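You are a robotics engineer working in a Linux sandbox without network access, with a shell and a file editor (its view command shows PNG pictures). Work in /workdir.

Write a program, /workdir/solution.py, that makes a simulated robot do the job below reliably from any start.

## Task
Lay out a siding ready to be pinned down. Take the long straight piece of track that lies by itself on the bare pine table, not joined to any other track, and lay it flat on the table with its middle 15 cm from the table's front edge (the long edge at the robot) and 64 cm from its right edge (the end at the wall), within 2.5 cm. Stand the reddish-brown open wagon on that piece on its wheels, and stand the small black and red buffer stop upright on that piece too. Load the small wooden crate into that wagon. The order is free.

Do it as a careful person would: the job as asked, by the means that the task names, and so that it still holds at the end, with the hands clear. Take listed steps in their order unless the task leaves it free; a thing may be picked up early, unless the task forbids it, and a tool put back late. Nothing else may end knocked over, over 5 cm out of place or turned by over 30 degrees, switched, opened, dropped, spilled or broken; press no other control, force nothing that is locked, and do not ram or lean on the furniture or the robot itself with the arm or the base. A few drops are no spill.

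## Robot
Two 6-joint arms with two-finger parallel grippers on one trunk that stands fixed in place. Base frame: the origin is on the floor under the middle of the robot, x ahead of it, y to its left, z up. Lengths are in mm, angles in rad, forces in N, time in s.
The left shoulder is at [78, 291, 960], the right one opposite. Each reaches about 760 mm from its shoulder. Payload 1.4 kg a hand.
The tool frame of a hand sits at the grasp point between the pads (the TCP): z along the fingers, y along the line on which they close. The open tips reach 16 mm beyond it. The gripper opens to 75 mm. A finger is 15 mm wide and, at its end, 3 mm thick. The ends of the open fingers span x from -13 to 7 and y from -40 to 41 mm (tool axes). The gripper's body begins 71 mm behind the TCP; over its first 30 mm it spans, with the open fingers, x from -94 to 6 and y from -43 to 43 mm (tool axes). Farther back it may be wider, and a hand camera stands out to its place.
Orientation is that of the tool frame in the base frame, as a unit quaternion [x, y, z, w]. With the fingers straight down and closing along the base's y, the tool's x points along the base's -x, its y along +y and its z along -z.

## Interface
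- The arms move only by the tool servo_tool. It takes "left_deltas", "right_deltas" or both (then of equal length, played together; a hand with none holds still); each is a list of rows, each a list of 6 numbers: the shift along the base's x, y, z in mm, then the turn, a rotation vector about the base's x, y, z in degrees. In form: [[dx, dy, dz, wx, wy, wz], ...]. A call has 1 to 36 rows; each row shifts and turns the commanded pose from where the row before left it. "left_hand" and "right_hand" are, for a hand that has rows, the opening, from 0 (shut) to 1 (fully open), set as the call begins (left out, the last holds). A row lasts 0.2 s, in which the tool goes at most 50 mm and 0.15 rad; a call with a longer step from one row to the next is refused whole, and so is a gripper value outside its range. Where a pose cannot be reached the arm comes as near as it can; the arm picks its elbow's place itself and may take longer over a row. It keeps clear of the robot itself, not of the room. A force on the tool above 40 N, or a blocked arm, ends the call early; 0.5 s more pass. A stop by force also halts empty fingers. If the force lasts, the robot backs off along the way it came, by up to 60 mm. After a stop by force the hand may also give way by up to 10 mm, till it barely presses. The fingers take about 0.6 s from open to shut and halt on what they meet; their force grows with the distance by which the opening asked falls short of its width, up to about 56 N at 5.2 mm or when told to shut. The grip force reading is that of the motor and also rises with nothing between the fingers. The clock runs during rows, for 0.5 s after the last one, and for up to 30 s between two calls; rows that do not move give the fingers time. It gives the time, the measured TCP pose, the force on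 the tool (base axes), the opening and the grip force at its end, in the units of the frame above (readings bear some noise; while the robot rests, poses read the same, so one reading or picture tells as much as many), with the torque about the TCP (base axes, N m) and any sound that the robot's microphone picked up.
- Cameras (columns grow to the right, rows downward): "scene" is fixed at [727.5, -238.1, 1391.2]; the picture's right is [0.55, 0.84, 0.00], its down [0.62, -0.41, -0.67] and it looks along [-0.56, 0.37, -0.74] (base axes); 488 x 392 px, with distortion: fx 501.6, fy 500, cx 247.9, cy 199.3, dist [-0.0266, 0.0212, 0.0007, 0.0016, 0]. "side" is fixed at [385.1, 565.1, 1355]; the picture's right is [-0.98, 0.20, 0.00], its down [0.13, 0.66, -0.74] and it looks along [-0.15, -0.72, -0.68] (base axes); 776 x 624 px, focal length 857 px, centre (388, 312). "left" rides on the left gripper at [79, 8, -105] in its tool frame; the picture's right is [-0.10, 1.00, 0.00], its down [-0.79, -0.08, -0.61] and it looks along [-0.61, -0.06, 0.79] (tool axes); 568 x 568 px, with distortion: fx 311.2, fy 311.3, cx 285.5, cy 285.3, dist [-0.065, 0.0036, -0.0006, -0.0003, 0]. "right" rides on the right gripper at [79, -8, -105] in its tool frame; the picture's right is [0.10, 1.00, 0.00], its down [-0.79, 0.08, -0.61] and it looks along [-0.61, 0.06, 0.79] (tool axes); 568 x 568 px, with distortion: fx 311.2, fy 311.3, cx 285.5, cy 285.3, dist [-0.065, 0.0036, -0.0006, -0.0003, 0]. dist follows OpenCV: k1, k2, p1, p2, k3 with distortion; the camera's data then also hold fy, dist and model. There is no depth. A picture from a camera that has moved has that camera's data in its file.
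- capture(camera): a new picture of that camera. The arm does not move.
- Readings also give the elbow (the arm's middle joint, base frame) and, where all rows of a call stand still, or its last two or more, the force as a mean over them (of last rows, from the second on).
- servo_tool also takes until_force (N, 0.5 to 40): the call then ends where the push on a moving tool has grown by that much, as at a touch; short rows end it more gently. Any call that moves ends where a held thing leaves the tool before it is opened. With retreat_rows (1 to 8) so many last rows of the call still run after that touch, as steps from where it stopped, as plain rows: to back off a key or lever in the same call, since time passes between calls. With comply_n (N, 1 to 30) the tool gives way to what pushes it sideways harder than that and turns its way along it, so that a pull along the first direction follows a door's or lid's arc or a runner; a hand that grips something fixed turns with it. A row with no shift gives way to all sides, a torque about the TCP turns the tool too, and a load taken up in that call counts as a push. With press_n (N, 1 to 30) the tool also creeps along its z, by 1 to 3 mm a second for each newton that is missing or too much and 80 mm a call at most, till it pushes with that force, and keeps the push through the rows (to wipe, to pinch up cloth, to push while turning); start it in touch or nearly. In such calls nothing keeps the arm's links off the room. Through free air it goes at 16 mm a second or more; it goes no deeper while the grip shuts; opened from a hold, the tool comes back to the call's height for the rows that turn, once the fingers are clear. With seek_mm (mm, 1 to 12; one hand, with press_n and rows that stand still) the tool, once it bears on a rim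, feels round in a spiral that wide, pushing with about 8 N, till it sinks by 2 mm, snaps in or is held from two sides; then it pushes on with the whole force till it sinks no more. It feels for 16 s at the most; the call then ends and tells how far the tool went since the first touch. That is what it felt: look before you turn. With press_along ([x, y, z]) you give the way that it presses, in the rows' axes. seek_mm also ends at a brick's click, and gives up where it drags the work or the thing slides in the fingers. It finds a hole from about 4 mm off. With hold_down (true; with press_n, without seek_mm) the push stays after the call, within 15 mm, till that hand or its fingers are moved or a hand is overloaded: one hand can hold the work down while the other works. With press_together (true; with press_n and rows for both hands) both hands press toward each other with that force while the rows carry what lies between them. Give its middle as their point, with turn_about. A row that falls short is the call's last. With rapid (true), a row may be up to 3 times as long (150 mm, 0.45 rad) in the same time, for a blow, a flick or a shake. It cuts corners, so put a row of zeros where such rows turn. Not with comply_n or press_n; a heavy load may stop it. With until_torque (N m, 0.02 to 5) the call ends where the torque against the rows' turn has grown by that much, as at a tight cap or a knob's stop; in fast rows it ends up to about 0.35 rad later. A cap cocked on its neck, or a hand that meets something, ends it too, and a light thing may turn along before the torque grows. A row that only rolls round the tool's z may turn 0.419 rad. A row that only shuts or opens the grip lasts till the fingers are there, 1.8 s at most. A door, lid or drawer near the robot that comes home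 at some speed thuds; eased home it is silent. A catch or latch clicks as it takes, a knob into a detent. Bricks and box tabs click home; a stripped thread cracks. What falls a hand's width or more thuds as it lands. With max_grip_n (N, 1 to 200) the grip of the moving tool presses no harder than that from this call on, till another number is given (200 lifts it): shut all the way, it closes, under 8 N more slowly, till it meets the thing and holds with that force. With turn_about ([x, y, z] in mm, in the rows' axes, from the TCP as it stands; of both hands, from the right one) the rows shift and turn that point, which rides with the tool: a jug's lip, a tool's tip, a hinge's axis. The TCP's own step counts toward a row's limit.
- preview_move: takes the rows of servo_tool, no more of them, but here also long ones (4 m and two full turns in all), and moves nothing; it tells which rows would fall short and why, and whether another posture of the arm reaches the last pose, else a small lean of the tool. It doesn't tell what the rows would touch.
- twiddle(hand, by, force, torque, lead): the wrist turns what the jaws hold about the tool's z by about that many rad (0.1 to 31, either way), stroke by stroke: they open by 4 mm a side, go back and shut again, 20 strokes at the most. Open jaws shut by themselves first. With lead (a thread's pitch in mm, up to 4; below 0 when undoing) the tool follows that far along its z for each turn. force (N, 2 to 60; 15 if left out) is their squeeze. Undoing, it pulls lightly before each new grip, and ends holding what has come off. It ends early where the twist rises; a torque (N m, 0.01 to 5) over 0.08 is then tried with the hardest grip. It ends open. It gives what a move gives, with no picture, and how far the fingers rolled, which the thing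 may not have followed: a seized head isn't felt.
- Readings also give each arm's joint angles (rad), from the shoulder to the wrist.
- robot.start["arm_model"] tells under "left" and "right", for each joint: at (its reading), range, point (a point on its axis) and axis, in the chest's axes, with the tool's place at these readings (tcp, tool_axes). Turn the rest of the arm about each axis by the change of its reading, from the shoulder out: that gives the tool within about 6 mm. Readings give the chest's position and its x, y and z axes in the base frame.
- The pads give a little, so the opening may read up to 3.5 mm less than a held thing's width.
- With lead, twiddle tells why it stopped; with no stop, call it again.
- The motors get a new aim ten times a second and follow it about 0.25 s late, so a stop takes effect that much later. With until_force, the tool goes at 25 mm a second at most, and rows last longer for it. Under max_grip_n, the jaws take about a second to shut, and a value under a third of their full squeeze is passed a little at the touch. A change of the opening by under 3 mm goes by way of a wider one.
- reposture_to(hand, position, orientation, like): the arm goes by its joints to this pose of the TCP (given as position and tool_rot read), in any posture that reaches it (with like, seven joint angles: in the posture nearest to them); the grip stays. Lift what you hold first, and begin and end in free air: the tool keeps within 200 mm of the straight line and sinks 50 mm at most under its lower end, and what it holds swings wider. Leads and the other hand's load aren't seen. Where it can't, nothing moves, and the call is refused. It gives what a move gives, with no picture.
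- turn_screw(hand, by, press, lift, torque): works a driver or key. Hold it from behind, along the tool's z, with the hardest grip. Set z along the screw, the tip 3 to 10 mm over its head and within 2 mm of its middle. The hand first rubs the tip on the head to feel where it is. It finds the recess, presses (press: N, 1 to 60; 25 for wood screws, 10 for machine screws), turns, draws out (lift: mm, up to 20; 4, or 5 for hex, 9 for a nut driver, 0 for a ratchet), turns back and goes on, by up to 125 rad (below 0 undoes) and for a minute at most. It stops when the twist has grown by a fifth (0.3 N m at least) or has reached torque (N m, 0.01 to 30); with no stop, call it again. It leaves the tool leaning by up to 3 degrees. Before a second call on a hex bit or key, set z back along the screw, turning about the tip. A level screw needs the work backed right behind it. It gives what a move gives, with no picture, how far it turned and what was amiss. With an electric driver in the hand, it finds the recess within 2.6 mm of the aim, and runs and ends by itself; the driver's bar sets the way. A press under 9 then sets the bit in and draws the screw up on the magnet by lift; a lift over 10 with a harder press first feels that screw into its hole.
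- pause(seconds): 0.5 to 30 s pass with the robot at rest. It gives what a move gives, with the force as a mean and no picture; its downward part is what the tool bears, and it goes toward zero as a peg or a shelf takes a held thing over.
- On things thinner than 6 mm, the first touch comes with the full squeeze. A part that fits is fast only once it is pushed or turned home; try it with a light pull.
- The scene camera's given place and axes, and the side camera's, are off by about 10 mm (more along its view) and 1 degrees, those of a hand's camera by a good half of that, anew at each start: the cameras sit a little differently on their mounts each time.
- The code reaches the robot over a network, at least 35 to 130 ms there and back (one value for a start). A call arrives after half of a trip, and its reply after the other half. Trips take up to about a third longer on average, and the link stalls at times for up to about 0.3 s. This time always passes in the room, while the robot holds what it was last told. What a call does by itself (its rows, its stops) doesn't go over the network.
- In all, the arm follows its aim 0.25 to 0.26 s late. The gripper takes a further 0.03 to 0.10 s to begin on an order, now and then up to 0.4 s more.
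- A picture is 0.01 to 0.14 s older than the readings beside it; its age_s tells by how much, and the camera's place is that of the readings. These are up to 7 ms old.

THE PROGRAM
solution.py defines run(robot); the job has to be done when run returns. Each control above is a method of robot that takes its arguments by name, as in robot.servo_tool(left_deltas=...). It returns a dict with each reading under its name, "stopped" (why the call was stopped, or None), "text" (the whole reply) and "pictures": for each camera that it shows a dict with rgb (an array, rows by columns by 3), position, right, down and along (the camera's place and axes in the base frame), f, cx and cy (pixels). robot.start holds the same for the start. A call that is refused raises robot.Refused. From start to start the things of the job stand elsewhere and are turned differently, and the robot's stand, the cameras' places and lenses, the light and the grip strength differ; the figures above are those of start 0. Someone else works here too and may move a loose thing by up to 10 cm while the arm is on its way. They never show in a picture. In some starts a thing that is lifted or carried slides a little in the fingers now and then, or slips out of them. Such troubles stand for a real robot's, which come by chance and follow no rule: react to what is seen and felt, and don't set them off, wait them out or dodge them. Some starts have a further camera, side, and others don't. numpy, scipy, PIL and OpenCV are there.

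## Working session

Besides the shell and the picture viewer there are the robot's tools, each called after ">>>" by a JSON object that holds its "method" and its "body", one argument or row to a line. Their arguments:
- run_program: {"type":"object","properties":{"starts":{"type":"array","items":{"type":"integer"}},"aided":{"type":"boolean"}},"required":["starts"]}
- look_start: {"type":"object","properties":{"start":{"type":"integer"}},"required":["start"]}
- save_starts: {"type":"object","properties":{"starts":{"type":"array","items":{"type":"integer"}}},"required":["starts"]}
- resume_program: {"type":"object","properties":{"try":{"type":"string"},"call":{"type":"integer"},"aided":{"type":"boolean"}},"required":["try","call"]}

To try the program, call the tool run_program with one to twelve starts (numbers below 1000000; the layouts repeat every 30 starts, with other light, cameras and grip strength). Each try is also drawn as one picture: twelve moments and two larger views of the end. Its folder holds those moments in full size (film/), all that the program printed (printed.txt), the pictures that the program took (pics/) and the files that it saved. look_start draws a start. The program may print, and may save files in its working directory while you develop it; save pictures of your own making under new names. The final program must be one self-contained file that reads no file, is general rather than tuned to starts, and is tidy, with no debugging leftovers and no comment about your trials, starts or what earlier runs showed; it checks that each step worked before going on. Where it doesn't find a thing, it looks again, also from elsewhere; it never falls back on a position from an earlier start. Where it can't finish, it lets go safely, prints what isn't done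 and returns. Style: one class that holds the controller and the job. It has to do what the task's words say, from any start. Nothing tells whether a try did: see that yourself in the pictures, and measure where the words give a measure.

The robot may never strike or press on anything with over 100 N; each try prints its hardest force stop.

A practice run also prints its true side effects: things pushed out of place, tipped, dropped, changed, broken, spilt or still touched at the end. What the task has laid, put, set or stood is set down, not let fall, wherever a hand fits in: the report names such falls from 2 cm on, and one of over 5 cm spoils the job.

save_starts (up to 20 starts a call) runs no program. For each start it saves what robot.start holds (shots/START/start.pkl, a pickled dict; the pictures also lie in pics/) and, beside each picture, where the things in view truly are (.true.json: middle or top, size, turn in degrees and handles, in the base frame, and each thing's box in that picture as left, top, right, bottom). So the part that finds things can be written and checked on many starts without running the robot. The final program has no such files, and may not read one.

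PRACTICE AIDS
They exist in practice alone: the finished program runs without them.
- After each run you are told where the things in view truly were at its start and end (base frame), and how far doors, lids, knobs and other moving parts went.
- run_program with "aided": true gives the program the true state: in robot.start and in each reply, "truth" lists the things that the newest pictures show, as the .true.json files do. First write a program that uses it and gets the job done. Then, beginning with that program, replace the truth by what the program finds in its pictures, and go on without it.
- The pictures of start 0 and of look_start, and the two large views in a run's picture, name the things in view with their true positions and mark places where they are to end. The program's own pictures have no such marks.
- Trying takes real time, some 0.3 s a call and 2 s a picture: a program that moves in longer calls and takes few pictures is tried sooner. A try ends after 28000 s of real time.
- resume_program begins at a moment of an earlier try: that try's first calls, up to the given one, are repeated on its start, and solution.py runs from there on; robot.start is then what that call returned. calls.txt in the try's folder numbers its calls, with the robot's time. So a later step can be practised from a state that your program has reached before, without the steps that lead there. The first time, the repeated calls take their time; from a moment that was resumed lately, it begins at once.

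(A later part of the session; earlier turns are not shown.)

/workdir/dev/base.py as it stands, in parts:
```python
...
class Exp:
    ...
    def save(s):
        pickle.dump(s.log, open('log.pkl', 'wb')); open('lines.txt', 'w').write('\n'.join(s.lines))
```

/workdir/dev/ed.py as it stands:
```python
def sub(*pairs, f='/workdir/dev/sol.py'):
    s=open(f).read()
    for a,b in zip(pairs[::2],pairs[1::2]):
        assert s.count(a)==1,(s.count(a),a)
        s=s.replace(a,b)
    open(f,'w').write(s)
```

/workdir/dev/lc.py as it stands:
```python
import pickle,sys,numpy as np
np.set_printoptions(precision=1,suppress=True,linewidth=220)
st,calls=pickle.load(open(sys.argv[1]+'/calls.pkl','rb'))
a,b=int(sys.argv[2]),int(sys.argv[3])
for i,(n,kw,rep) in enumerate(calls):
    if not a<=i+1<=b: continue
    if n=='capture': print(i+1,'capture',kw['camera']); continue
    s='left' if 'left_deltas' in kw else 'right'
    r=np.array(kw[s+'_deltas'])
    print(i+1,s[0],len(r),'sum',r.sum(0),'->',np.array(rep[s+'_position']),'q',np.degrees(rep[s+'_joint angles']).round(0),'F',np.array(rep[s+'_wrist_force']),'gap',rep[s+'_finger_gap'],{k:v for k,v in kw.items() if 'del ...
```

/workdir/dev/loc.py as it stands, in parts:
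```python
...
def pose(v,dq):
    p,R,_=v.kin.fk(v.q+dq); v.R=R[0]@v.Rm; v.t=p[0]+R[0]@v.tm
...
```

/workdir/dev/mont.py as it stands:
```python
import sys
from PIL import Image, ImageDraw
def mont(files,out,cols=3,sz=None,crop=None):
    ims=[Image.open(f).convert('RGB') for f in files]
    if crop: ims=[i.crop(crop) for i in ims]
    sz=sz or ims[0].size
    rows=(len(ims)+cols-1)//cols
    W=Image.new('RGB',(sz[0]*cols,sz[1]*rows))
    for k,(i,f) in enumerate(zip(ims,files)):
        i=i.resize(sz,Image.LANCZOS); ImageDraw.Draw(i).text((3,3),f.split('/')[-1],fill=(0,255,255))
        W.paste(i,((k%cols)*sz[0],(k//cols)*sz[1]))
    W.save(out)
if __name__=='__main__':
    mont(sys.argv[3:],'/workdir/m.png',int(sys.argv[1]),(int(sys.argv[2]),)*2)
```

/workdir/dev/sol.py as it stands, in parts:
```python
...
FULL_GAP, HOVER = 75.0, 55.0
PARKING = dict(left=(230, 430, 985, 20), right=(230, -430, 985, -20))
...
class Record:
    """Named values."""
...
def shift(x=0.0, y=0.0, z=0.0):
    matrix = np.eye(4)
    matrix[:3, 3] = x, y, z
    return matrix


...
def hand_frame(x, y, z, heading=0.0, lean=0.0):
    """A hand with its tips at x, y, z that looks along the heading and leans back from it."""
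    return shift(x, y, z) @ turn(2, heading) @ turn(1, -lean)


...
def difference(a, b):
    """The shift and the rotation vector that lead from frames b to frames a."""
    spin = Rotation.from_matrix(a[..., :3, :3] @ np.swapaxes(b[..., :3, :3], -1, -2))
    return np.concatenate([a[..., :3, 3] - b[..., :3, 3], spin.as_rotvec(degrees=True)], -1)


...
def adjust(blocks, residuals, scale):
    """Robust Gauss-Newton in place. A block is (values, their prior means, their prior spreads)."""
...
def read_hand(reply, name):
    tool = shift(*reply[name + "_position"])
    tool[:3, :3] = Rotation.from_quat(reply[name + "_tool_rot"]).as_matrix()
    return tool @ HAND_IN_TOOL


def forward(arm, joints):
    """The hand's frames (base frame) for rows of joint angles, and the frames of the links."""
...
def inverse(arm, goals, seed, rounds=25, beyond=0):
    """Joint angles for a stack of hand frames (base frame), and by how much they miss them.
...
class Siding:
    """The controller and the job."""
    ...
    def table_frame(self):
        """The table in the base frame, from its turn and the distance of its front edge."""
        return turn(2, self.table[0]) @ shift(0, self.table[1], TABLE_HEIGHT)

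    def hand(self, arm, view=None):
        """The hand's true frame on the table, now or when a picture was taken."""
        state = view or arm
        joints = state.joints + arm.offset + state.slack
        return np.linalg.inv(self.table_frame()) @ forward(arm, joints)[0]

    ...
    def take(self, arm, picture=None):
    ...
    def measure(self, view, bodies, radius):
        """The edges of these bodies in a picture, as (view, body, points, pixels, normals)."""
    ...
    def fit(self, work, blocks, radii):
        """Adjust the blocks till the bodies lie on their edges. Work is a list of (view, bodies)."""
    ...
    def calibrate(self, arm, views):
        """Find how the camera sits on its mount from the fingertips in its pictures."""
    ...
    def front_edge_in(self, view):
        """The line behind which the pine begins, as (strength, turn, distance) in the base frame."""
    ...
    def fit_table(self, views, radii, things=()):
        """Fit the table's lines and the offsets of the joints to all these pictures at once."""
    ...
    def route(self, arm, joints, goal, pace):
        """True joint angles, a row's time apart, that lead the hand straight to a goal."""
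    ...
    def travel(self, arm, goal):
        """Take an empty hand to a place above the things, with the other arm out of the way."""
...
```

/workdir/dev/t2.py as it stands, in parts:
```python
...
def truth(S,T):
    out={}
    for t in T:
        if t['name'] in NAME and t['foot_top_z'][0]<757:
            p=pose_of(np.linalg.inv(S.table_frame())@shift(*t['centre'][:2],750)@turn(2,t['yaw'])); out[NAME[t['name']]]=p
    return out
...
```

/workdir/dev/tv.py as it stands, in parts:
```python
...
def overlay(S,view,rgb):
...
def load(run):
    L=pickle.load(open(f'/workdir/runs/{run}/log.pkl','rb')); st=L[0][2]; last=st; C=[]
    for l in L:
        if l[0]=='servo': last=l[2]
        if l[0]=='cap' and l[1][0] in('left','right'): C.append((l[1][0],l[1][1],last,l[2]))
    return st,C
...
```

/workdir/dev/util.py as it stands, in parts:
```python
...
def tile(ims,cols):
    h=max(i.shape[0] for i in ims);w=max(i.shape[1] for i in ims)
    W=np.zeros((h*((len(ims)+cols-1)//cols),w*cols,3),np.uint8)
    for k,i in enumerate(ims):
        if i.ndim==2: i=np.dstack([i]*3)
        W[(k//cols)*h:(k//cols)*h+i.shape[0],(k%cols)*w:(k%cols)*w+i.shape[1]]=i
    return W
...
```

```bash
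cd /workdir/runs/009_start0; cut -c1-230 log.txt | head -120
```

```text
 10    25s chart False table -48.7 173.3 seam/board/end/right 165.7 274.3 387.4 956.5 ['tr', 'bu', 'cr'] off 2.3 -0.2 -0.1 2.3 0.7 2.1 | -1.5 1.7 -0.5 -2.1 -0.2 1.8
 20    54s chart False table -49.2 168.0 seam/board/end/right 165.7 274.2 388.2 951.5 ['tr', 'bu', 'cr'] off 3.3 -0.5 -0.8 3.5 0.5 2.9 | -1.7 2.4 -0.9 -1.6 -0.1 2.6
 30    87s chart False table -48.3 164.2 seam/board/end/right 158.2 274.0 392.0 1031.1 ['tr'] off 3.8 0.1 -0.4 2.4 1.1 3.9 | 0.8 4.0 -3.2 -4.0 1.0 0.0
 42   127s chart False table -47.9 181.6 seam/board/end/right 160.1 266.0 392.2 1050.9 ['tr'] off 2.0 0.5 -0.3 1.8 1.2 2.8 | 0.5 2.2 -1.8 -4.0 1.6 0.6
 52   157s chart False table -48.2 170.1 seam/board/end/right 163.4 271.3 389.6 1053.0 ['tr', 'bu'] off 3.1 0.2 0.1 1.8 1.1 3.4 | -0.3 3.4 -2.2 -5.2 1.8 0.3
 73   216s chart False table -48.2 174.7 seam/board/end/right 162.2 268.4 391.5 1053.6 ['tr'] off 2.4 0.9 -1.3 2.5 0.5 3.0 | 0.2 2.2 -1.7 -4.1 1.9 0.6
 83   245s chart False table -50.7 165.9 seam/board/end/right 166.0 275.0 378.6 928.5 ['tr', 'bu', 'cr'] off 4.3 -0.4 0.2 2.4 0.7 2.2 | 0.1 1.7 -0.6 -1.9 -0.4 0.7
 93   278s chart False table -48.7 166.1 seam/board/end/right 156.4 273.3 392.0 1032.0 ['tr'] off 3.8 -0.1 -1.1 3.3 1.0 3.9 | -0.0 3.8 -2.4 -4.5 1.7 0.7
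105   319s chart False table -47.5 177.7 seam/board/end/right 161.8 268.4 392.0 1059.9 ['tr'] off 1.9 0.6 0.2 1.2 1.1 2.9 | 0.7 2.1 -1.8 -4.1 1.7 0.5
115   349s chart False table -48.6 171.2 seam/board/end/right 163.0 270.4 391.1 1045.2 ['tr', 'bu'] off 3.3 -0.1 -0.5 2.7 1.0 3.6 | -0.4 3.4 -2.2 -5.1 1.7 0.4
125   381s chart False table -48.2 165.3 seam/board/end/right 157.7 273.8 391.6 1039.1 ['tr'] off 3.6 0.1 -0.4 2.4 1.0 3.9 | -0.1 3.7 -2.3 -5.0 1.6 0.3
137   420s chart False table -48.2 182.7 seam/board/end/right 159.3 264.5 390.2 1056.2 ['tr'] off 2.2 0.8 -0.3 1.5 1.1 2.6 | 0.3 2.2 -1.8 -4.1 1.8 0.7
147   450s chart False table -48.4 171.0 seam/board/end/right 163.1 270.8 389.1 1055.8 ['tr', 'bu'] off 3.1 0.3 0.1 1.7 1.0 3.3 | -0.4 3.3 -2.2 -5.2 1.9 0.4
157   483s chart False table -48.6 167.5 seam/board/end/right 156.3 273.0 392.7 1033.5 ['tr'] off 3.6 0.1 -1.3 3.3 0.9 3.8 | -0.2 3.7 -2.2 -4.9 1.6 0.4
169   523s chart False table -47.5 177.9 seam/board/end/right 161.7 268.6 392.9 1062.5 ['tr'] off 2.0 0.7 0.1 1.2 1.1 2.9 | 0.7 2.2 -1.9 -4.3 1.8 0.5
179   552s chart False table -48.5 171.5 seam/board/end/right 163.0 270.5 391.3 1047.4 ['tr', 'bu'] off 3.2 -0.0 -0.6 2.7 1.0 3.5 | -0.4 3.4 -2.2 -5.1 1.9 0.4
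189   584s chart False table -48.2 166.3 seam/board/end/right 157.5 273.6 392.0 1040.8 ['tr'] off 3.5 0.1 -0.3 2.3 1.1 3.8 | 0.2 3.8 -2.4 -5.1 1.8 0.4
201   622s chart False table -48.1 181.7 seam/board/end/right 160.4 266.4 391.9 1050.0 ['tr'] off 2.2 0.4 -0.2 1.8 1.2 2.8 | 0.4 2.3 -1.9 -4.3 1.7 0.7
211   652s chart False table -48.2 170.1 seam/board/end/right 163.2 270.9 389.1 1049.1 ['tr', 'bu'] off 3.1 0.1 0.4 1.7 1.1 3.4 | -0.3 3.4 -2.3 -5.2 1.9 0.3
232   713s chart False table -48.1 181.2 seam/board/end/right 160.1 266.2 392.0 1057.6 ['tr'] off 2.3 0.4 -0.2 1.7 1.2 2.9 | 0.3 2.5 -1.9 -4.6 2.0 0.5
242   742s chart False table -48.2 170.9 seam/board/end/right 163.3 271.4 389.1 1059.7 ['tr', 'bu'] off 3.0 -0.0 0.4 1.7 1.1 3.3 | -0.4 3.4 -2.3 -5.3 2.1 0.2
263   802s chart False table -48.2 181.6 seam/board/end/right 160.1 265.9 390.8 1052.9 ['tr'] off 2.3 0.5 -0.3 1.8 1.2 2.8 | 0.3 2.5 -1.9 -4.6 2.0 0.6
273   831s chart False table -48.3 171.0 seam/board/end/right 163.2 271.1 388.7 1055.7 ['tr', 'bu'] off 3.0 0.0 0.4 1.7 1.1 3.3 | -0.4 3.4 -2.4 -5.3 2.2 0.3
294   891s chart False table -48.6 180.4 seam/board/end/right 160.1 265.6 388.7 1016.4 ['tr'] off 2.6 0.4 -0.1 1.6 1.1 2.6 | 0.4 2.6 -1.7 -4.3 1.4 0.5
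304   921s chart False table -50.5 168.9 seam/board/end/right 164.6 272.9 376.8 930.9 ['tr', 'bu', 'cr'] off 4.1 -0.5 0.8 1.9 0.7 2.1 | -0.1 1.6 -0.6 -1.9 -0.2 0.5
314   953s chart False table -48.4 169.9 seam/board/end/right 163.9 271.7 391.9 1033.0 ['tr'] off 3.4 -0.2 -0.4 2.8 1.1 3.8 | 0.3 3.9 -2.4 -5.0 1.6 0.6
326   995s chart False table -47.8 178.2 seam/board/end/right 161.8 268.6 391.5 1058.2 ['tr'] off 2.1 0.5 0.3 1.1 1.2 2.9 | 0.5 2.3 -1.9 -4.5 2.0 0.5
336  1025s chart False table -48.5 171.9 seam/board/end/right 162.7 270.2 390.9 1045.0 ['tr', 'bu'] off 3.2 -0.2 -0.2 2.5 1.1 3.6 | -0.5 3.4 -2.3 -5.1 2.0 0.3
```

```bash
cd /workdir; python3 dev/mont.py 4 480 runs/009_start0/ov_003.jpg runs/009_start0/ov_005.jpg runs/009_start0/ov_008.jpg runs/009_start0/ov_010.jpg; python3 dev/lc.py runs/009_start0 1 32 | cut -c1-260
```

```text
1 r 23 sum [ -41.6 -392.    27.4    0.3    0.6  -19.5] -> [ 228.6 -428.8  999.7] q [-34.  -4.   0. 104.  80.  90. -15.] F [-1.6  2.3 -1.3] gap 74.9  
2 l 12 sum [ 12.9 -44.9 -60.7  -2.6  -3.6 -49.2] -> [304.5 122.9 935.2] q [ 37.  12.   0. 100.  63.  89. -12.] F [-2.   2.2 -0.1] gap 74.9  
3 capture left
4 l 13 sum [  91.  -106.1    1.8   -4.1   -3.7    0. ] -> [395.8  18.5 936.9] q [40. 39.  0. 61. 70. 89. -9.] F [-4.7  4.9 -0.7] gap 74.9  
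5 capture left
6 l 21 sum [-165.5  413.1   66.     1.9    9.2   69.1] -> [228.3 427.4 998.8] q [-34.  -4.   0. 104.  80.  90. -14.] F [-0.8 -1.8 -2. ] gap 74.9  
7 r 20 sum [295.6 176.  -66.7  -8.6 -10.5 -28.9] -> [ 531.6 -254.9  935. ] q [  5.  47.   0.  47.  77. 100.  54.] F [-10.8  -1.4  -3.7] gap 74.9  
8 capture right
9 r 12 sum [-106.1  204.6    1.2    2.7    7.8   45.9] -> [438.9 -39.6 936.5] q [32. 47.  0. 47. 78. 93. 36.] F [-7.7 -4.3 -3.5] gap 74.9  
10 capture right
11 r 19 sum [-215.6 -382.    72.2    0.3    8.7  -13.1] -> [ 202.6 -431.  1006.8] q [-35.  -5.   0. 104.  84.  94. -18.] F [-1.3  1.1 -3.1] gap 74.9  
12 l 22 sum [  78.5 -314.9 -101.5   -1.5   -6.9  -80.3] -> [305.3 116.6 898.8] q [ 38.  13.   0. 108.  53.  87. -22.] F [-3.3  2.1 -0.6] gap 74.9  
13 capture left
14 l 13 sum [  94.1 -100.    -1.    -4.    -2.5    0.3] -> [403.5  15.6 899.9] q [ 40.  39.   0.  69.  60.  86. -20.] F [-4.1  3.9 -0.2] gap 74.9  
15 capture left
16 l 22 sum [-170.7  428.5  100.3    2.7    9.2   80. ] -> [231.2 442.4 997.3] q [-37.  -3.   0. 104.  78.  90. -17.] F [ 0.2 -1.1 -1.8] gap 74.9  
17 r 24 sum [299.3 179.9 -97.9 -10.  -16.2 -39.8] -> [ 504.  -253.   912.5] q [  5.  41.   0.  62.  72. 101.  62.] F [-0.1 -0.8  0.3] gap 74.9  
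18 capture right
19 r 12 sum [-105.   196.6   -0.4    4.5    6.    45.6] -> [399.2 -56.7 911.4] q [33. 39.  0. 68. 71. 94. 45.] F [-2.3 -2.7 -0.9] gap 74.9  
20 capture right
21 r 19 sum [-175.6 -364.9   97.     2.3    4.    -3.7] -> [ 221.6 -419.4 1004.3] q [-32.  -6.   0. 105.  81.  90. -17.] F [-1.7  1.8 -2.1] gap 74.9  
22 l 22 sum [  78.1 -332.1  -44.7   -1.2   -4.8  -60.5] -> [307.8 113.5 952.8] q [37. 12.  0. 97. 64. 89. -3.] F [-2.6  2.2 -0.3] gap 74.9  
23 capture left
24 l 14 sum [ 95.3 -97.9  -0.4  -2.2  -4.    0.5] -> [406.3  13.5 955.2] q [40. 41.  0. 54. 73. 90. -1.] F [ 2.6 -1.   1.9] gap 74.9  
25 capture left
26 l 22 sum [-175.1  433.9   40.5    0.8    9.5   60.7] -> [228.5 445.2 992.9] q [-38.  -3.   0. 105.  77.  89. -18.] F [-1.3 -2.7 -1.6] gap 74.9  
27 r 18 sum [272.5 160.9 -33.1  -7.1 -11.  -20.9] -> [ 500.4 -259.7  975.7] q [ 5. 39.  0. 52. 79. 98. 41.] F [-7.8 -1.3 -3.8] gap 74.9  
28 capture right
29 r 12 sum [-106.5  195.5   -1.4    1.6    7.8   45.5] -> [402.9 -56.3 972.3] q [34. 38.  0. 55. 80. 93. 25.] F [-5.  -6.6 -4.3] gap 74.9  
30 capture right
31 r 2 sum [ 0. -0.  0.  0. -0. -0.] -> [403.  -55.5 972.5] q [34. 38.  0. 55. 80. 93. 25.] F [-5.2 -3.9 -3.9] gap 74.9  
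32 r 2 sum [0. 0. 0. 0. 0. 0.] -> [403.  -55.4 972.5] q [34. 38.  0. 55. 80. 93. 25.] F [-4.9 -3.9 -3.5] gap 74.9 {'right_hand': 1.0} 
```

View /workdir/m.png

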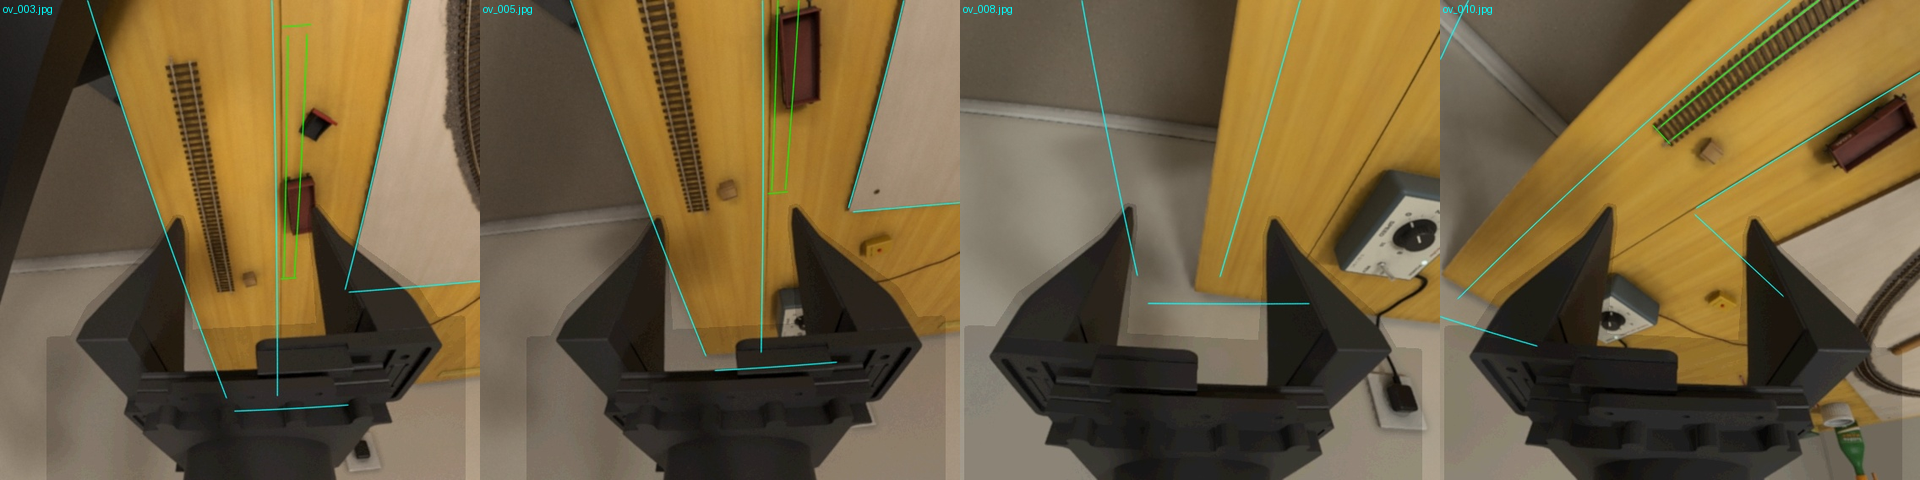

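```bash
cd /workdir/dev; cat > t8.py <<'E'
# per-view true pose vs reading, with the true table
from tv import *
import glob
def views_of(run):
    st,calls=pickle.load(open(f'/workdir/runs/{run}/calls.pkl','rb'))
    fs=[f for f in sorted(glob.glob(f'/workdir/runs/{run}/pics/*.png')) if '/000_' not in f]
    last=st;k=0;out=[]
    for i,(n,kw,rep) in enumerate(calls):
        if n=='capture':
            p=dict(rep['pictures'][kw['camera']]); p['file']=fs[k]; k+=1; out.append((i+1,kw['camera'],last,p,rep.get('truth')))
        else: last=rep
    return st,out
def rgb(p): p=dict(p); p['rgb']=cv2.imread(p['file'])[...,::-1].copy(); return p
def true_table(S,st):
    tr=[t for t in st['truth'] if t['name'][:4]=='long' and t['centre'][2]<755][0]['centre']
    S.table[:]=-45,(tr[0]+tr[1])*.70711-70; gx=(tr[0]-tr[1])*.70711+30
    for m in S.marks: m.known=True
    S.seam.pose[1]=164; S.board.pose[:3]=S.board_end.pose[:3]=gx+156,273,10; S.right_edge.pose[0]=gx+640
    S.track.pose[:2]=gx-30,70; S.track.known=True
if __name__=='__main__':
  ims=[]
  for run,nos in (('006_start0',(3,5,8,27,29,37,39)),('009_start0',(5,8,10,18,20,28,30))):
    st,V=views_of(run); S=Siding(Record(start=st)); true_table(S,st)
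    for a in S.arms: S.calibrate(a,[S.take(a,st['pictures'][a.name])])
    for no,cam,read,p,_ in V:
        if no not in nos: continue
        S.read(read); arm=getattr(S,cam); p=rgb(p); v=S.take(arm,p); best=None
        for d4 in (0,4,8,12,16,20):
            v.slack[:]=0,0,0,d4,0,0
            sup=S.fit([(v,S.marks+[S.track])],[(v.slack,v.slack.copy(),np.full(6,3.))],(40,15,6,3))
            n=sum(c for _,c in sup)
            if best is None or n>best[0]: best=n,v.slack.copy()
        v.slack[:]=best[1]; ims.append(cv2.resize(overlay(S,v,p['rgb']),(380,380)))
        print(run[:3],no,cam,'q',v.joints,'dq',best[1],best[0],'cart',difference(forward(arm,v.joints+v.slack)[0],forward(arm,v.joints)[0]),'M',read[cam+'_moment'])
  save('/workdir/m.png',tile(ims,5))
E
python3 t8.py
```

```text
006 3 left q [ 34.1  14.9  93.7  66.6  88.6 -14.7] dq [-1.3 -0.1 -0.1  2.1  1.3  2.5] 503 cart [-2.6 13.1  1.9  2.   1.   3.9] M [0.02, 0.0, 0.04]
006 5 left q [ 38.9  61.6  19.2  79.3  88.2 -10. ] dq [-1.5 -1.1  4.8 -0.   0.3  2.4] 444 cart [ -2.7  18.3 -13.7   2.    3.2   3.9] M [-0.59, -0.78, -0.04]
006 8 right q [ 18.6  61.8  22.   68.9 106.6  66.7] dq [ 0.3  7.   1.3 10.2  1.6 -4.8] 265 cart [-56.4 -23.5 -84.8  -9.2  17.9   4.1] M [0.69, -1.95, 0.04]
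006 27 right q [ 29.1  52.2  74.9  79.7 104.2  58.9] dq [ 1.8  1.5 -1.1  2.5  0.9 -0.3] 44 cart [-9.5  2.6  0.4 -2.   2.1  2.5] M [0.47, -0.9, 0.05]
006 29 right q [ 29.1  51.5  75.1  79.8 104.2  58.9] dq [ 1.8  1.5 -1.1  2.5  0.9 -0.3] 46 cart [-10.    2.3   0.1  -2.1   2.3   2.5] M [0.42, -0.86, -0.01]
006 37 right q [ 29.2  49.5  76.1  80.1 104.2  58.7] dq [ 1.8  1.4 -0.9  2.6  1.  -0.3] 51 cart [-10.5   1.5   0.6  -2.2   2.4   2.5] M [0.44, -0.79, 0.0]
006 39 right q [29.6 52.2 61.4 78.9 98.7 52.1] dq [ 4.6  2.7 -3.9  7.3  0.4  0.6] 321 cart [-30.8  16.2   5.3  -3.7   4.8   4.2] M [0.48, -0.95, -0.06]
009 5 left q [40.3 39.2 60.9 69.7 88.5 -8.8] dq [-1.1  0.8 -1.2  2.8  1.3  2.5] 527 cart [ 0.6 13.5 -0.3  2.2  1.2  3.7] M [0.04, -0.06, -0.04]
009 8 right q [ 4.6 47.2 47.3 76.8 99.7 53.4] dq [ 2.5 -0.9 -0.8  8.   1.4 -1.9] 124 cart [-35.6  11.4  10.1  -2.2   6.5   4.3] M [0.04, -0.24, 0.02]
009 10 right q [32.5 47.  47.5 77.7 93.3 36.3] dq [-1.1  3.6 -4.5  5.7  1.8 -5.6] 526 cart [ -2.2 -22.2  -8.   -4.7   3.2   4.3] M [0.32, -0.54, -0.06]
009 18 right q [  5.2  41.6  62.2  71.6 100.9  61.9] dq [ 3.4 -0.4 -0.6  7.7  1.5 -0.7] 100 cart [-34.6  16.4   7.6  -2.4   6.6   4. ] M [0.0, -0.02, 0.06]
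009 20 right q [32.9 38.7 67.8 70.9 93.7 45.1] dq [-1.6  3.9 -4.3  5.1  1.5 -6.3] 408 cart [  1.5 -22.   -7.8  -4.1   3.7   4.7] M [0.01, -0.03, -0.03]
009 28 right q [ 4.7 39.1 52.  78.8 98.3 40.5] dq [ 2.6 -0.9 -1.   8.1  1.4 -1.9] 133 cart [-35.2  10.   11.3  -2.3   6.2   4.3] M [0.03, -0.24, 0.05]
009 30 right q [34.  37.9 54.9 80.  92.9 25.3] dq [-0.3  1.9 -0.8  3.4  1.9 -4.8] 438 cart [ -5.3 -17.4  -8.9  -4.6   2.8   4.3] M [0.29, -0.43, -0.03]
```

View /workdir/m.png

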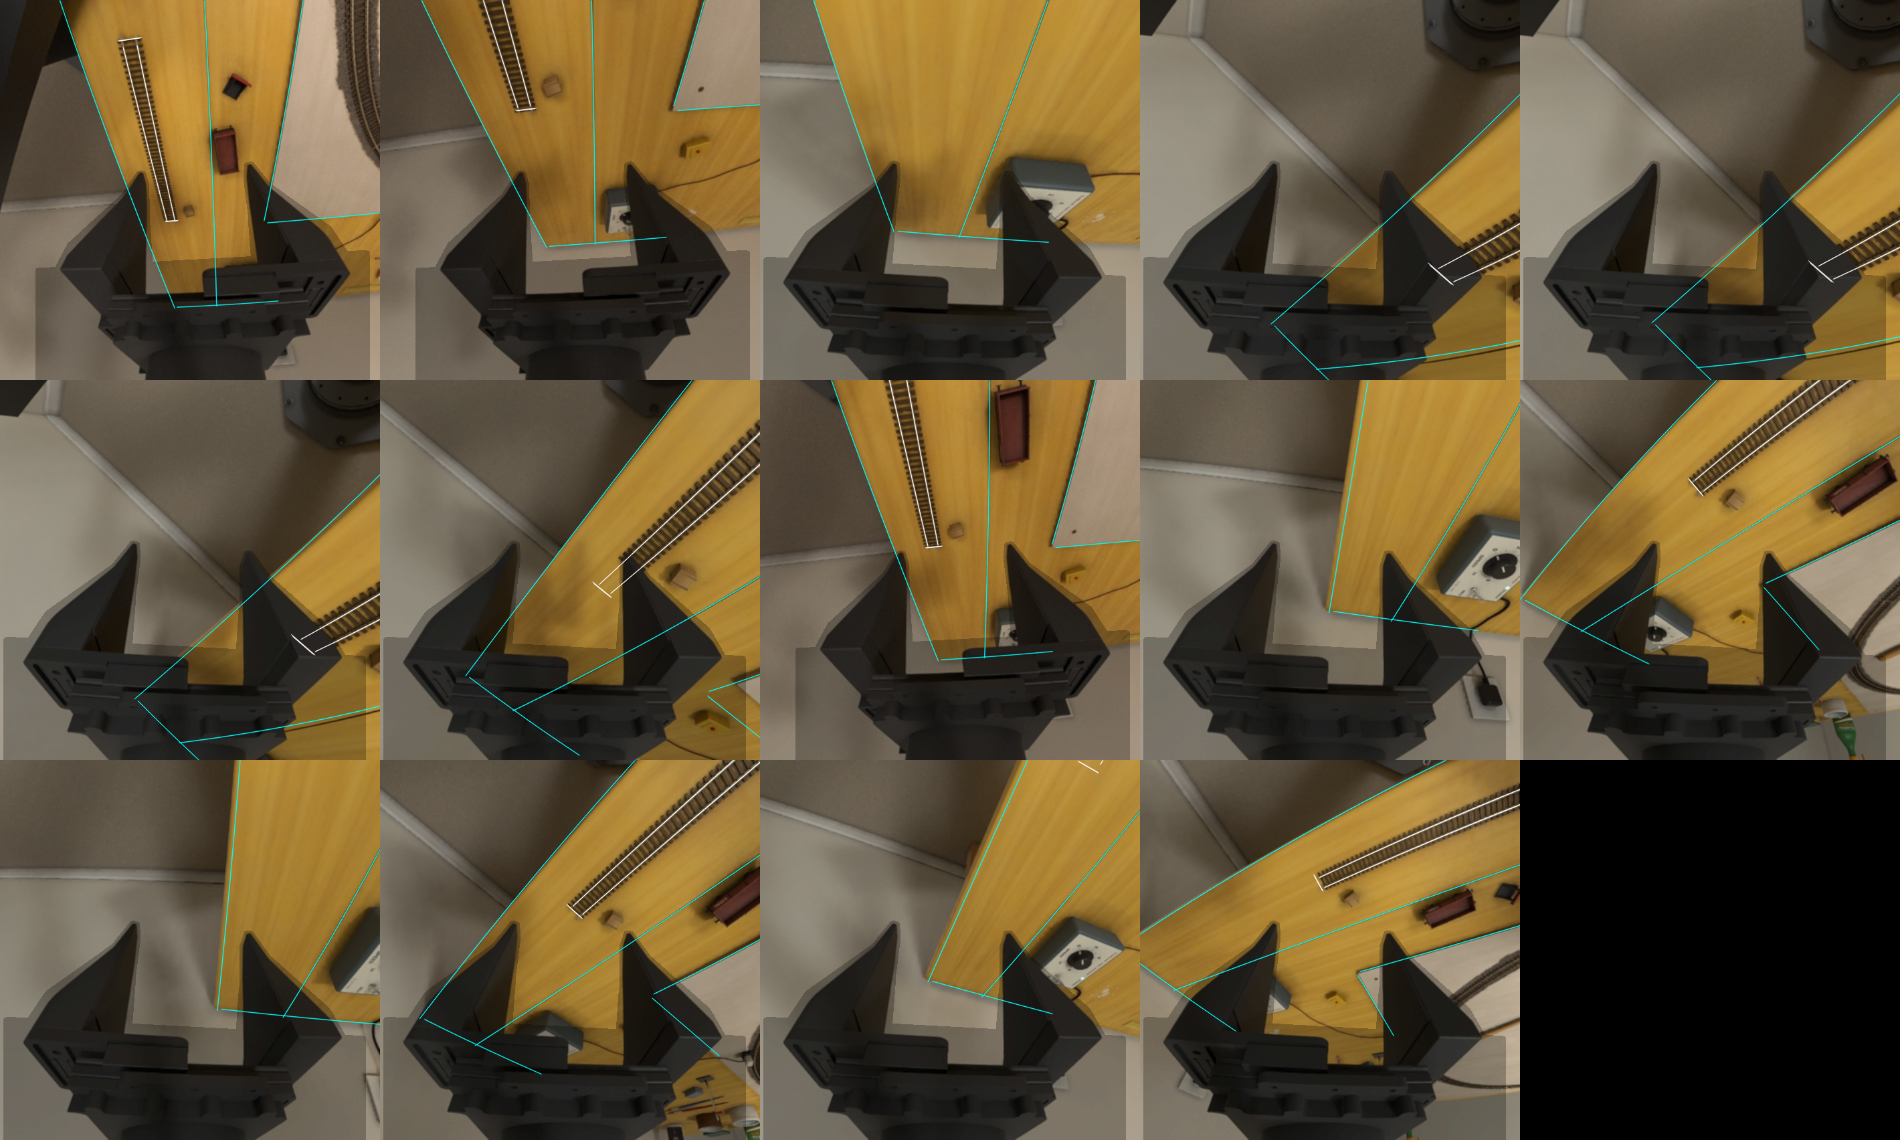

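```bash
cd /workdir/dev; cat t2.py | head -30; cat > t9.py <<'E'
from t8 import *
from t2 import truth
for run in RUNS[:5]:
    st,C=load(run); S=Siding(Record(start=st)); true_table(S,st); S.board_end.known=False
    for a in S.arms: S.calibrate(a,[S.take(a,st['pictures'][a.name])])
    last={}
    for h,tag,read,rep in sorted(C,key=lambda c:c[0]):
        if tag=='corner' or read[h+'_finger_gap']<74: continue
        T=truth(S,rep['truth'])
        for t in S.things: t.known=False
        for n in T: getattr(S,n).pose[:]=T[n]; getattr(S,n).known=True
        S.read(read); arm=getattr(S,h); v=S.take(arm,rep['pictures'][h]); best=None
        bodies=[m for m in S.marks if m.known]+[t for t in S.things if t.known and t is not S.crate]
        for init in [np.zeros(6),np.array([0,0,0,3.,0,0]),np.array([0,0,0,-3.,0,0])]+([last[h]] if h in last else []):
            v.slack[:]=init
            S.fit([(v,[m for m in S.marks if m.known])],[(v.slack,v.slack.copy(),np.full(6,2.))],(40,15,6))
            sup=S.fit([(v,bodies)],[(v.slack,v.slack.copy(),np.full(6,6.))],(20,10,5,3))
            n=sum(c for _,c in sup)
            if best is None or n>best[0]: best=n,v.slack.copy()
        last[h]=best[1]
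        if best[0]>300: print(run[4:],h[0],'q',v.joints.round(0),'dq',best[1],best[0],'cart',difference(forward(arm,v.joints+best[1])[0],forward(arm,v.joints)[0]))
E
timeout 550 python3 t9.py
```

```text
from tv import *
NAME={'long straight track':'track','open wagon':'wagon','buffer stop':'stop','model crate':'crate'}
def truth(S,T):
    out={}
    for t in T:
        if t['name'] in NAME and t['foot_top_z'][0]<757:
            p=pose_of(np.linalg.inv(S.table_frame())@shift(*t['centre'][:2],750)@turn(2,t['yaw'])); out[NAME[t['name']]]=p
    return out
if __name__=='__main__':
  ims=[];keep=[]
  for run in (sys.argv[1:] or RUNS):
    S,st,C,views,rg=boot(run)
    for h,tag,read,rep in C:
        S.read(read); S.robot.capture=lambda camera:rep; t=time.time()
        v=S.look(getattr(S,h)); T=truth(S,rep['truth']); o=''
        for n in NAME.values():
            b=getattr(S,n)
            if b in v.seen and n in T: d=b.pose-T[n]; o+=f' {n[:2]} {d[0]:5.1f}{d[1]:5.1f}{wrap(d[5],b.period):5.1f}'
            else: o+=f' {n[:2]} '+('   -  ' if b.known else '   ?  ').ljust(15)
        print(h[0],tag[:5].ljust(5),o,''.join(b.name[0]+str(c)+' ' for b,c in v.support),'%.1fs'%(time.time()-t))
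        ims.append(overlay(S,v,rep['pictures'][h]['rgb'])[:430])
  save('../m.png',cv2.resize(tile(ims[:12],4),None,fx=.85,fy=.85,interpolation=cv2.INTER_AREA))
start0 l q [35. 21. 86. 73. 90. -9.] dq [-1.1  0.5 -1.1  2.5  1.5  2.6] 542 cart [-0.3 11.1  3.4  2.3  0.7  3.7]
start0 l q [44. 40. 80. 60. 90. -1.] dq [-1.3  0.7 -1.5  2.7  1.4  2.3] 565 cart [ 4.1 12.3  2.8  2.4  0.4  3.6]
start0 l q [44. 44. 84. 52. 90. -1.] dq [-1.6  0.4 -1.1  2.7  1.   2.2] 571 cart [ 3.9 13.   3.3  2.   0.7  3.7]
start0 l q [29. 47. 77. 56. 90. -9.] dq [-0.9  1.2 -2.3  3.2  0.8  2.7] 569 cart [-0.6  8.2  2.3  1.7  1.5  3.6]
start0 l q [22. 41. 90. 50. 90. 73.] dq [ 0.1  2.  -3.8  4.6  1.9  3.3] 419 cart [1.7 4.2 0.5 2.9 1.8 3.1]
start0 l q [ 17.  31. 108.  40.  90.  29.] dq [ 0.2  0.7 -1.7  2.9  2.   3.8] 451 cart [-1.3  3.   2.5  2.5  1.2  3.6]
start0 l q [ 26.  30. 112.  39.  90. -50.] dq [-1.5  1.5 -2.5  3.4  0.4  2.5] 448 cart [-0.1  9.6  1.5  1.5  1.9  4. ]
start0 l q [40. 56. 62. 42. 93.  8.] dq [-0.9  0.7 -0.9  2.5  0.9  2.4] 391 cart [-0.1 12.6 -3.9  1.4  1.7  3.5]
start1 l q [35. 40. 57. 79. 89. -5.] dq [-0.2 -3.9  6.1 -5.  -1.4  2. ] 592 cart [-3.3 -3.5  1.  -2.9 -1.3  2. ]
start1 l q [44. 59. 49. 63. 89. -1.] dq [-0.2 -5.5  9.9 -7.4 -1.6  2. ] 503 cart [-5.5 -1.5  2.  -3.4 -0.7  1.9]
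start1 l q [ 37.  57.  53.  48. 100.  26.] dq [ 0.1 -4.7  8.6 -6.4 -1.2  2. ] 487 cart [-6.1 -3.   3.3 -3.2 -1.1  1.2]
start1 l q [29. 41. 87. 51. 90.  2.] dq [-0.1 -3.2  4.9 -4.7 -1.3  2. ] 496 cart [-3.2 -3.6  1.2 -2.7 -1.9  2.1]
start1 r q [30. 45. 78. 56. 90. 75.] dq [-0.9  2.4 -4.6  5.3 -0.8 -0.4] 515 cart [-0.2 -5.1  2.3 -0.9  3.1 -0.4]
start1 r q [ 33.  62.  43.  63. 101.  41.] dq [ -0.5   5.7 -11.    8.9  -0.8  -0.4] 469 cart [-3.9 -4.8 -1.2 -1.4  3.4  0.1]
start1 r q [ 51.  65.  43.  58.  87. -11.] dq [-1.3  2.3 -3.8  4.6 -0.7 -1. ] 440 cart [  2.1 -14.   -4.2  -2.1   2.3  -0.2]
start1 r q [ 23.  69.  41.  45.  78. -22.] dq [-0.7  3.4 -5.9  5.5 -0.9 -0.7] 342 cart [-4.3 -7.3 -7.  -0.7  2.9  0.3]
start2 l q [35. 39. 57. 79. 89. -4.] dq [-1.3  1.6 -2.4  2.6 -1.6 -1.9] 591 cart [ 0.8  6.5 -0.6 -0.2  2.3 -0.7]
start2 l q [44. 60. 47. 64. 90. -1.] dq [-1.6  1.4 -2.1  2.6 -2.2 -2. ] 505 cart [ 2.   9.1 -1.7 -0.2  2.6 -0.7]
start2 l q [ 20.  52.  66.  61.  90. 104.] dq [-1.1  2.7 -4.6  4.2 -2.5 -1.9] 380 cart [-1.   1.8 -0.6 -1.6  3.  -0.8]
start2 r q [ 42.  43.  84.  53.  90. -93.] dq [ 0.5 -0.3 -0.9  0.2  0.2 -0.8] 549 cart [ 2.3  6.5  6.2  0.5 -0.9  1.4]
start2 r q [24. 65. 42. 58. 95. 18.] dq [ 1.  -4.4  8.  -5.8  1.4 -0.7] 413 cart [-2.9  3.7  3.4 -0.6 -2.6  1.3]
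start5 l q [36. 40. 55. 80. 89. -5.] dq [-0.5 -1.9  3.4 -3.  -1.7 -0.7] 543 cart [ 0.2 -1.9 -1.5 -2.2 -0.3 -0.4]
start5 l q [50. 56. 59. 64. 90.  5.] dq [ 0.1 -2.4  4.4 -3.8 -1.3 -0.3] 509 cart [-3.7 -2.8 -0.8 -2.2 -0.1 -0.4]
start5 l q [31. 48. 73. 59. 90. 44.] dq [ 0.5 -2.1  3.7 -3.4 -0.7 -0. ] 537 cart [-3.9 -4.8  0.  -1.6 -1.2 -0.6]
start5 l q [ 24.   6. 139.  35.  90.  41.] dq [ 0.9 -2.1  1.7 -1.7 -0.8  0.4] 389 cart [-2.  -5.8  1.7 -1.6 -1.6 -0.5]
start5 l q [40. 68. 38. 50. 88. -4.] dq [ 0.2 -4.2  8.7 -6.   0.  -0.3] 374 cart [-3.5  0.2 -0.1 -0.9 -1.3 -0.5]
start5 r q [ 36.  31. 100.  48.  90.  81.] dq [ 0.3  2.3 -4.   5.2  2.9 -1.5] 504 cart [ 1.  -8.9 -0.2 -4.4  1.1  1.9]
start5 r q [44. 63. 46. 65. 94. 31.] dq [-0.1  3.2 -5.4  5.4  2.6 -1.6] 484 cart [  1.  -13.   -2.9  -4.3   0.5   1.4]
start5 r q [  32.   53.   65.   61.   90. -103.] dq [ 0.   4.7 -8.6  7.9  2.6 -1.8] 334 cart [ 3.8 -7.   0.6 -4.4  2.   1.9]
start12 l q [35. 39. 58. 78. 89. -5.] dq [-0.4  1.2 -2.   2.4  0.6 -1.1] 539 cart [ 0.8  6.5  1.   1.4  0.8 -0.7]
start12 l q [44. 42. 83. 54. 90. -1.] dq [-0.6  0.5 -1.2  2.   0.6 -1.3] 497 cart [ 2.7  6.9  2.2  1.3  0.5 -0.8]
start12 l q [ 33.  65.  36.  65.  81. -34.] dq [-0.3  1.2 -1.9  2.1  0.9 -0.8] 472 cart [ 0.2  7.7 -3.   1.7  0.5 -0.2]
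start12 l q [ 17.  19. 120.  40.  90.  91.] dq [ 0.5  0.7 -1.3  1.7  1.  -0.4] 443 cart [-0.6  0.5  0.5  1.3  0.7 -0.9]
start12 r q [44. 41. 84. 54. 90. 88.] dq [ 0.4 -0.2 -0.1  0.2  1.  -1.2] 541 cart [-0.4 -0.6  1.  -0.7 -0.8  1.6]
start12 r q [35. 64. 41. 59. 94. 13.] dq [ 0.2 -1.7  3.4 -2.   0.1 -1.9] 339 cart [-2.5 -1.4 -0.4 -0.5 -0.5  2. ]
start12 r q [ 57.  56.  55.  45.  83. -15.] dq [ 0.2 -0.6  2.2 -1.4  0.7 -2. ] 445 cart [ 0.2 -3.3 -4.9 -0.7 -1.2  1.7]
```

```bash
cd /workdir/dev
python3 - <<'E'
from ed import sub
sub(
'''PARKING = dict(left=(230, 430, 985, 20), right=(230, -430, 985, -20))''',
'''PARKING = dict(left=(230, 430, 950, 20, 6), right=(230, -430, 950, -20, 6))
READING_ERROR = np.array([6.0, 6.0, 4.0, 3.0, 3.0, 3.0])
READING_DRIFT = np.array([4.0, 4.0, 3.0, 0.6, 0.6, 0.5])''',
'''def box(x0, x1, y0, y1, z0, z1):''','''def displaced(frames, by):
    """Frames shifted, and turned about their own origins, by such a difference."""
    frames = frames.copy()
    frames[..., :3, 3] += by[:3]
    frames[..., :3, :3] = cv2.Rodrigues(np.radians(by[3:]))[0] @ frames[..., :3, :3]
    return frames


def box(x0, x1, y0, y1, z0, z1):''',
'''        joints = state.joints + arm.offset + state.slack
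        return np.linalg.inv(self.table_frame()) @ forward(arm, joints)[0]
''','''        return np.linalg.inv(self.table_frame()) @ displaced(state.reading, arm.offset + state.slack)

    def as_read(self, arm, hands):
        """What the readings would be for true frames of the hand."""
        return displaced(self.table_frame() @ hands, -arm.offset - arm.slack)
''',
'''            arm.joints = inverse(arm, read_hand(reply, arm.name)[None], rough, 3, 20)[0][0]
''','''            arm.reading = read_hand(reply, arm.name)
            arm.joints = inverse(arm, arm.reading[None], rough, 3, 20)[0][0]
''',
'joints=None, gap=FULL_GAP','joints=None, reading=None, gap=FULL_GAP',
'Record(arm=arm, joints=arm.joints, slack','Record(arm=arm, reading=arm.reading, slack',
'''    def fit(self, work, blocks, radii):
        """Adjust the blocks till the bodies lie on their edges. Work is a list of (view, bodies)."""
''','''    def fit(self, work, blocks, radii, edges=()):
        """Adjust the blocks till the bodies lie on their edges. Work is a list of (view, bodies).

        The edges are sought anew within each radius; edges that are given are fitted first.
        """
''',
'''        for radius in radii:
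            edges = [''','''        if edges:
            adjust(blocks, residuals, 100)
        for radius in radii:
            edges = [''',
'''        blocks = [(view.slack, same * arm.slack, np.full(6, 0.8 - 0.6 * same)),
                  (arm.offset, arm.offset.copy(), np.full(6, 0.25 * (1 - same)))]
''','''        blocks = [(view.slack, same * arm.slack, READING_DRIFT * (1 - 0.75 * same)),
                  (arm.offset, arm.offset.copy(), READING_DRIFT * 0.4 * (1 - same))]
''',
'''    def fit_table(self, views, radii, things=()):
        """Fit the table's lines and the offsets of the joints to all these pictures at once."""
''','''    def fit_table(self, views, radii, things=(), edges=()):
        """Fit the table's lines and the errors of the readings to all these pictures at once."""
''',
'''        blocks += [(arm.offset, 0, np.full(6, 2.0)) for arm in self.arms]
        blocks += [(view.slack, 0, np.full(6, 0.5)) for view in views]
''','''        blocks += [(arm.offset, 0, READING_ERROR) for arm in self.arms]
        blocks += [(view.slack, 0, 0.7 * READING_DRIFT) for view in views]
''',
'for view in views], blocks, radii)','for view in views], blocks, radii, edges)',
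'''        self.front.known = True
        self.fit_table(views, (45, 15))
''','''        for body in (*self.marks, *self.things):
            body.known = body is self.front
        lines, edges = [self.front_edge_in(view) for view in views], []
        for view, (strength, *line) in zip(views, lines):
            self.table[:] = line
            if strength > 0.2 * max(lines)[0] and abs(line[0] - max(lines)[1]) < 20:
                edges += self.measure(view, [self.front], 15)
        self.table[:] = max(lines)[1:]
        self.fit_table(views, (20, 8), edges=edges)
''',
'''            for body in (*self.marks, *self.things):
                body.known = False
            lines = [self.front_edge_in(view) for view in views if view.arm is self.left]
            self.table[:] = max(lines)[1:]
''','',
'''            for arm, x, y, heading, lean in ((self.left, 110, 120, 0, 5), (self.left, 250, 120, 0, 10),
                                             (self.right, 540, 40, 0, 12), (self.right, 320, 100, 45, 5)):
                self.travel(arm, hand_frame(x, y, 170 + rise, heading + rise / 3, lean))''',
'''            for arm, x, y, heading, lean in ((self.left, 110, 130, 0, 5), (self.left, 240, 80, 10, 12),
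                                             (self.right, 520, 30, 20, 16), (self.right, 290, 70, 50, 14)):
                self.travel(arm, hand_frame(x, y, 160 + rise, heading + rise / 3, lean))''',
'for rise in (0, -35, 25):','for rise in (0, -35, 15):',
'''        """True joint angles, a row's time apart, that lead the hand straight to a goal."""
        goal = (self.table_frame() @ goal)[None]
        start = forward(arm, joints)[0]
        far = np.linalg.norm(difference(goal, start)[0, 3:]) > 30
        end = inverse(arm, goal, joints * [1, 1, 1, 1, 1, not far], 40 if far else 15)[0][0]
        reached = forward(arm, end)[0][:3, 3]
        if np.linalg.norm(reached - goal[0, :3, 3]) > 15:
''','''        """Joint readings, a row's time apart, that lead the hand straight to a goal."""
        start, wanted = forward(arm, joints)[0], self.as_read(arm, goal)
        far = np.linalg.norm(difference(wanted, start)[3:]) > 30
        truly = inverse(arm, self.table_frame() @ goal[None], joints * [1, 1, 1, 1, 1, not far], 30)[0]
        end = inverse(arm, displaced(forward(arm, truly)[0], -arm.offset - arm.slack), truly, 10)[0][0]
        reached = forward(arm, end)[0][:3, 3]
        if np.linalg.norm(reached - wanted[:3, 3]) > 15:
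''',
'''        error = arm.offset + arm.slack
        path = [arm.joints + error]
''','''        path = [arm.joints]
''',
'commands.append(after - error + arm.side','commands.append(after + arm.side',
'''        for height, rounds in ((0, 22), (rise, 6)):
            joints, miss = inverse(arm, self.table_frame() @ shift(z=height) @ hands, joints, rounds)
''','''        high = shift(z=rise) @ hands
        for goals, rounds in ((self.table_frame() @ hands, 22), (self.table_frame() @ high, 6),
                              (self.as_read(arm, high), 6), (self.as_read(arm, hands), 6)):
            joints, miss = inverse(arm, goals, joints, rounds)
''',
'''            joints = self.route(arm, arm.joints + arm.offset + arm.slack, start, 100)[-1]
            hands = np.linalg.inv(self.table_frame()) @ forward(arm, self.route(arm, joints, end, 8))[0]
''','''            readings = forward(arm, self.route(arm, self.route(arm, arm.joints, start, 100)[-1], end, 8))[0]
            hands = np.linalg.inv(self.table_frame()) @ displaced(readings, arm.offset + arm.slack)
''',
'for lean in (0, 8, 16, 24, 32, -10)]','for lean in (0, 8, 16, 24, 32, 39, -10)]',
'''The joint readings are some degrees off''','''The arms' readings are some degrees off''',
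)
E
python3 - <<'E'
from tv import *
st,calls=pickle.load(open('/workdir/runs/006_start0/calls.pkl','rb'))
S=Siding(Record(start=st))
for d in (140,190,210):
    S.table[:]=-45,d
    for arm, x, y, heading, lean in ((S.left, 110, 130, 0, 5), (S.left, 240, 80, 10, 12),(S.right, 520, 30, 20, 16), (S.right, 290, 70, 50, 14)):
        g=S.table_frame()@hand_frame(x,y,160,heading,lean)
        q,m=inverse(arm,g[None],arm.home); print(d,arm.name,q[0],m)
print(inverse(S.left,hand_frame(*PARKING['left'])[None],S.left.home))
E
timeout 500 python3 tv.py | cut -c1-330
```

```text
140 left [ 42.1   7.4 108.5  59.1  89.7  -2.9] [0.]
140 left [49.7 29.2 79.3 59.9 93.  14.4] [0.]
140 right [ 7.6 30.7 77.3 58.5 98.5 31.6] [0.]
140 right [39.9 21.1 91.1 56.3 98.  34.1] [0.]
190 left [ 33.    8.8 106.8  59.4  89.  -12. ] [0.]
190 left [42.8 28.9 79.8 59.4 91.6  7.6] [0.]
190 right [11.4 41.7 59.3 65.9 99.4 35.3] [0.]
190 right [40.5 32.7 74.  61.9 98.1 34.6] [0.]
210 left [ 29.4   9.9 105.6  59.7  88.7 -15.5] [0.]
210 left [40.  29.2 79.4 59.5 91.   4.9] [0.]
210 right [12.7 47.4 49.5 70.3 99.7 36.6] [0.]
210 right [40.7 37.9 65.6 65.1 98.1 34.8] [0.]
(array([[-35.7,  -9.3, 115.7,  67.9,  88.4, -15.6]]), array([0.]))
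003_start0 [[124.0, -49.0, 190.0], [69.0, -51.0, 238.0]] [-51.5 163.8] true d 190 seam 169.0 board 276.0 end 367 right 896 (true 890) True 3.7s [ 3.1  2.  -5.9  0.2  0.1 -0.2]
004_start1 [[170.0, -46.0, 198.0], [56.0, -45.0, 198.0]] [-45.6 198.6] true d 190 seam 164.9 board 274.0 end 505 right 993 (true 990) True 4.6s [ 4.1  4.8 -0.2 -0.   0.  -0.1]
004_start2 [[90.0, -45.0, 194.0], [57.0, -49.0, 186.0]] [-45.1 191. ] true d 190 seam 164.4 board 274.1 end 511 right 990 (true 990) True 4.4s [-0.4 -2.7  1.8  0.3 -0.1 -0.5]
004_start5 [[132.0, -43.0, 134.0], [63.0, -48.0, 174.0]] [-45.6 150.3] true d 140 seam 163.2 board 272.9 end 454 right 938 (true 939) True 4.6s [-3.6 -0.7  4.1 -0.4 -0.1  0.3]
004_start12 [[202.0, -44.0, 182.0], [60.0, -48.0, 186.0]] [-45.1 190.6] true d 190 seam 163.5 board 272.0 end 409 right 891 (true 890) True 4.7s [ 2.8 -3.4  1.3 -0.3 -0.   0.3]
004_start17 [[156.0, -42.0, 118.0], [62.0, -37.0, 38.0]] [-43.7 136.4] true d 140 seam 164.0 board 273.8 end 462 right 941 (true 939) True 5.1s [-4.9  3.2 -5.9 -0.1 -0.   0.1]
004_start24 [[190.0, -48.0, 142.0], [50.0, -44.0, 114.0]] [-45.4 142.8] true d 140 seam 164.1 board 274.2 end 511 right 998 (true 990) True 5.3s [-6.3  3.2  8.5  0.1  0.  -0.2]
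004_start26 [[112.0, -44.0, 114.0], [57.0, -47.0, 154.0]] [-45.1 141.4] true d 140 seam 163.5 board 272.9 end 457 right 936 (true 939) True 4.9s [-2.1 -0.6  5.1 -0.3 -0.   0.2]
004_start27 [[53.0, -47.0, 230.0], [117.0, -47.0, 154.0]] [-54.3 248.6] true d 140 seam 134.8 board 246.1 end 353 right 821 (true 890) True 5.3s [ 1.9  1.3 -1.3 -0.1 -0.1 -0.1]
```

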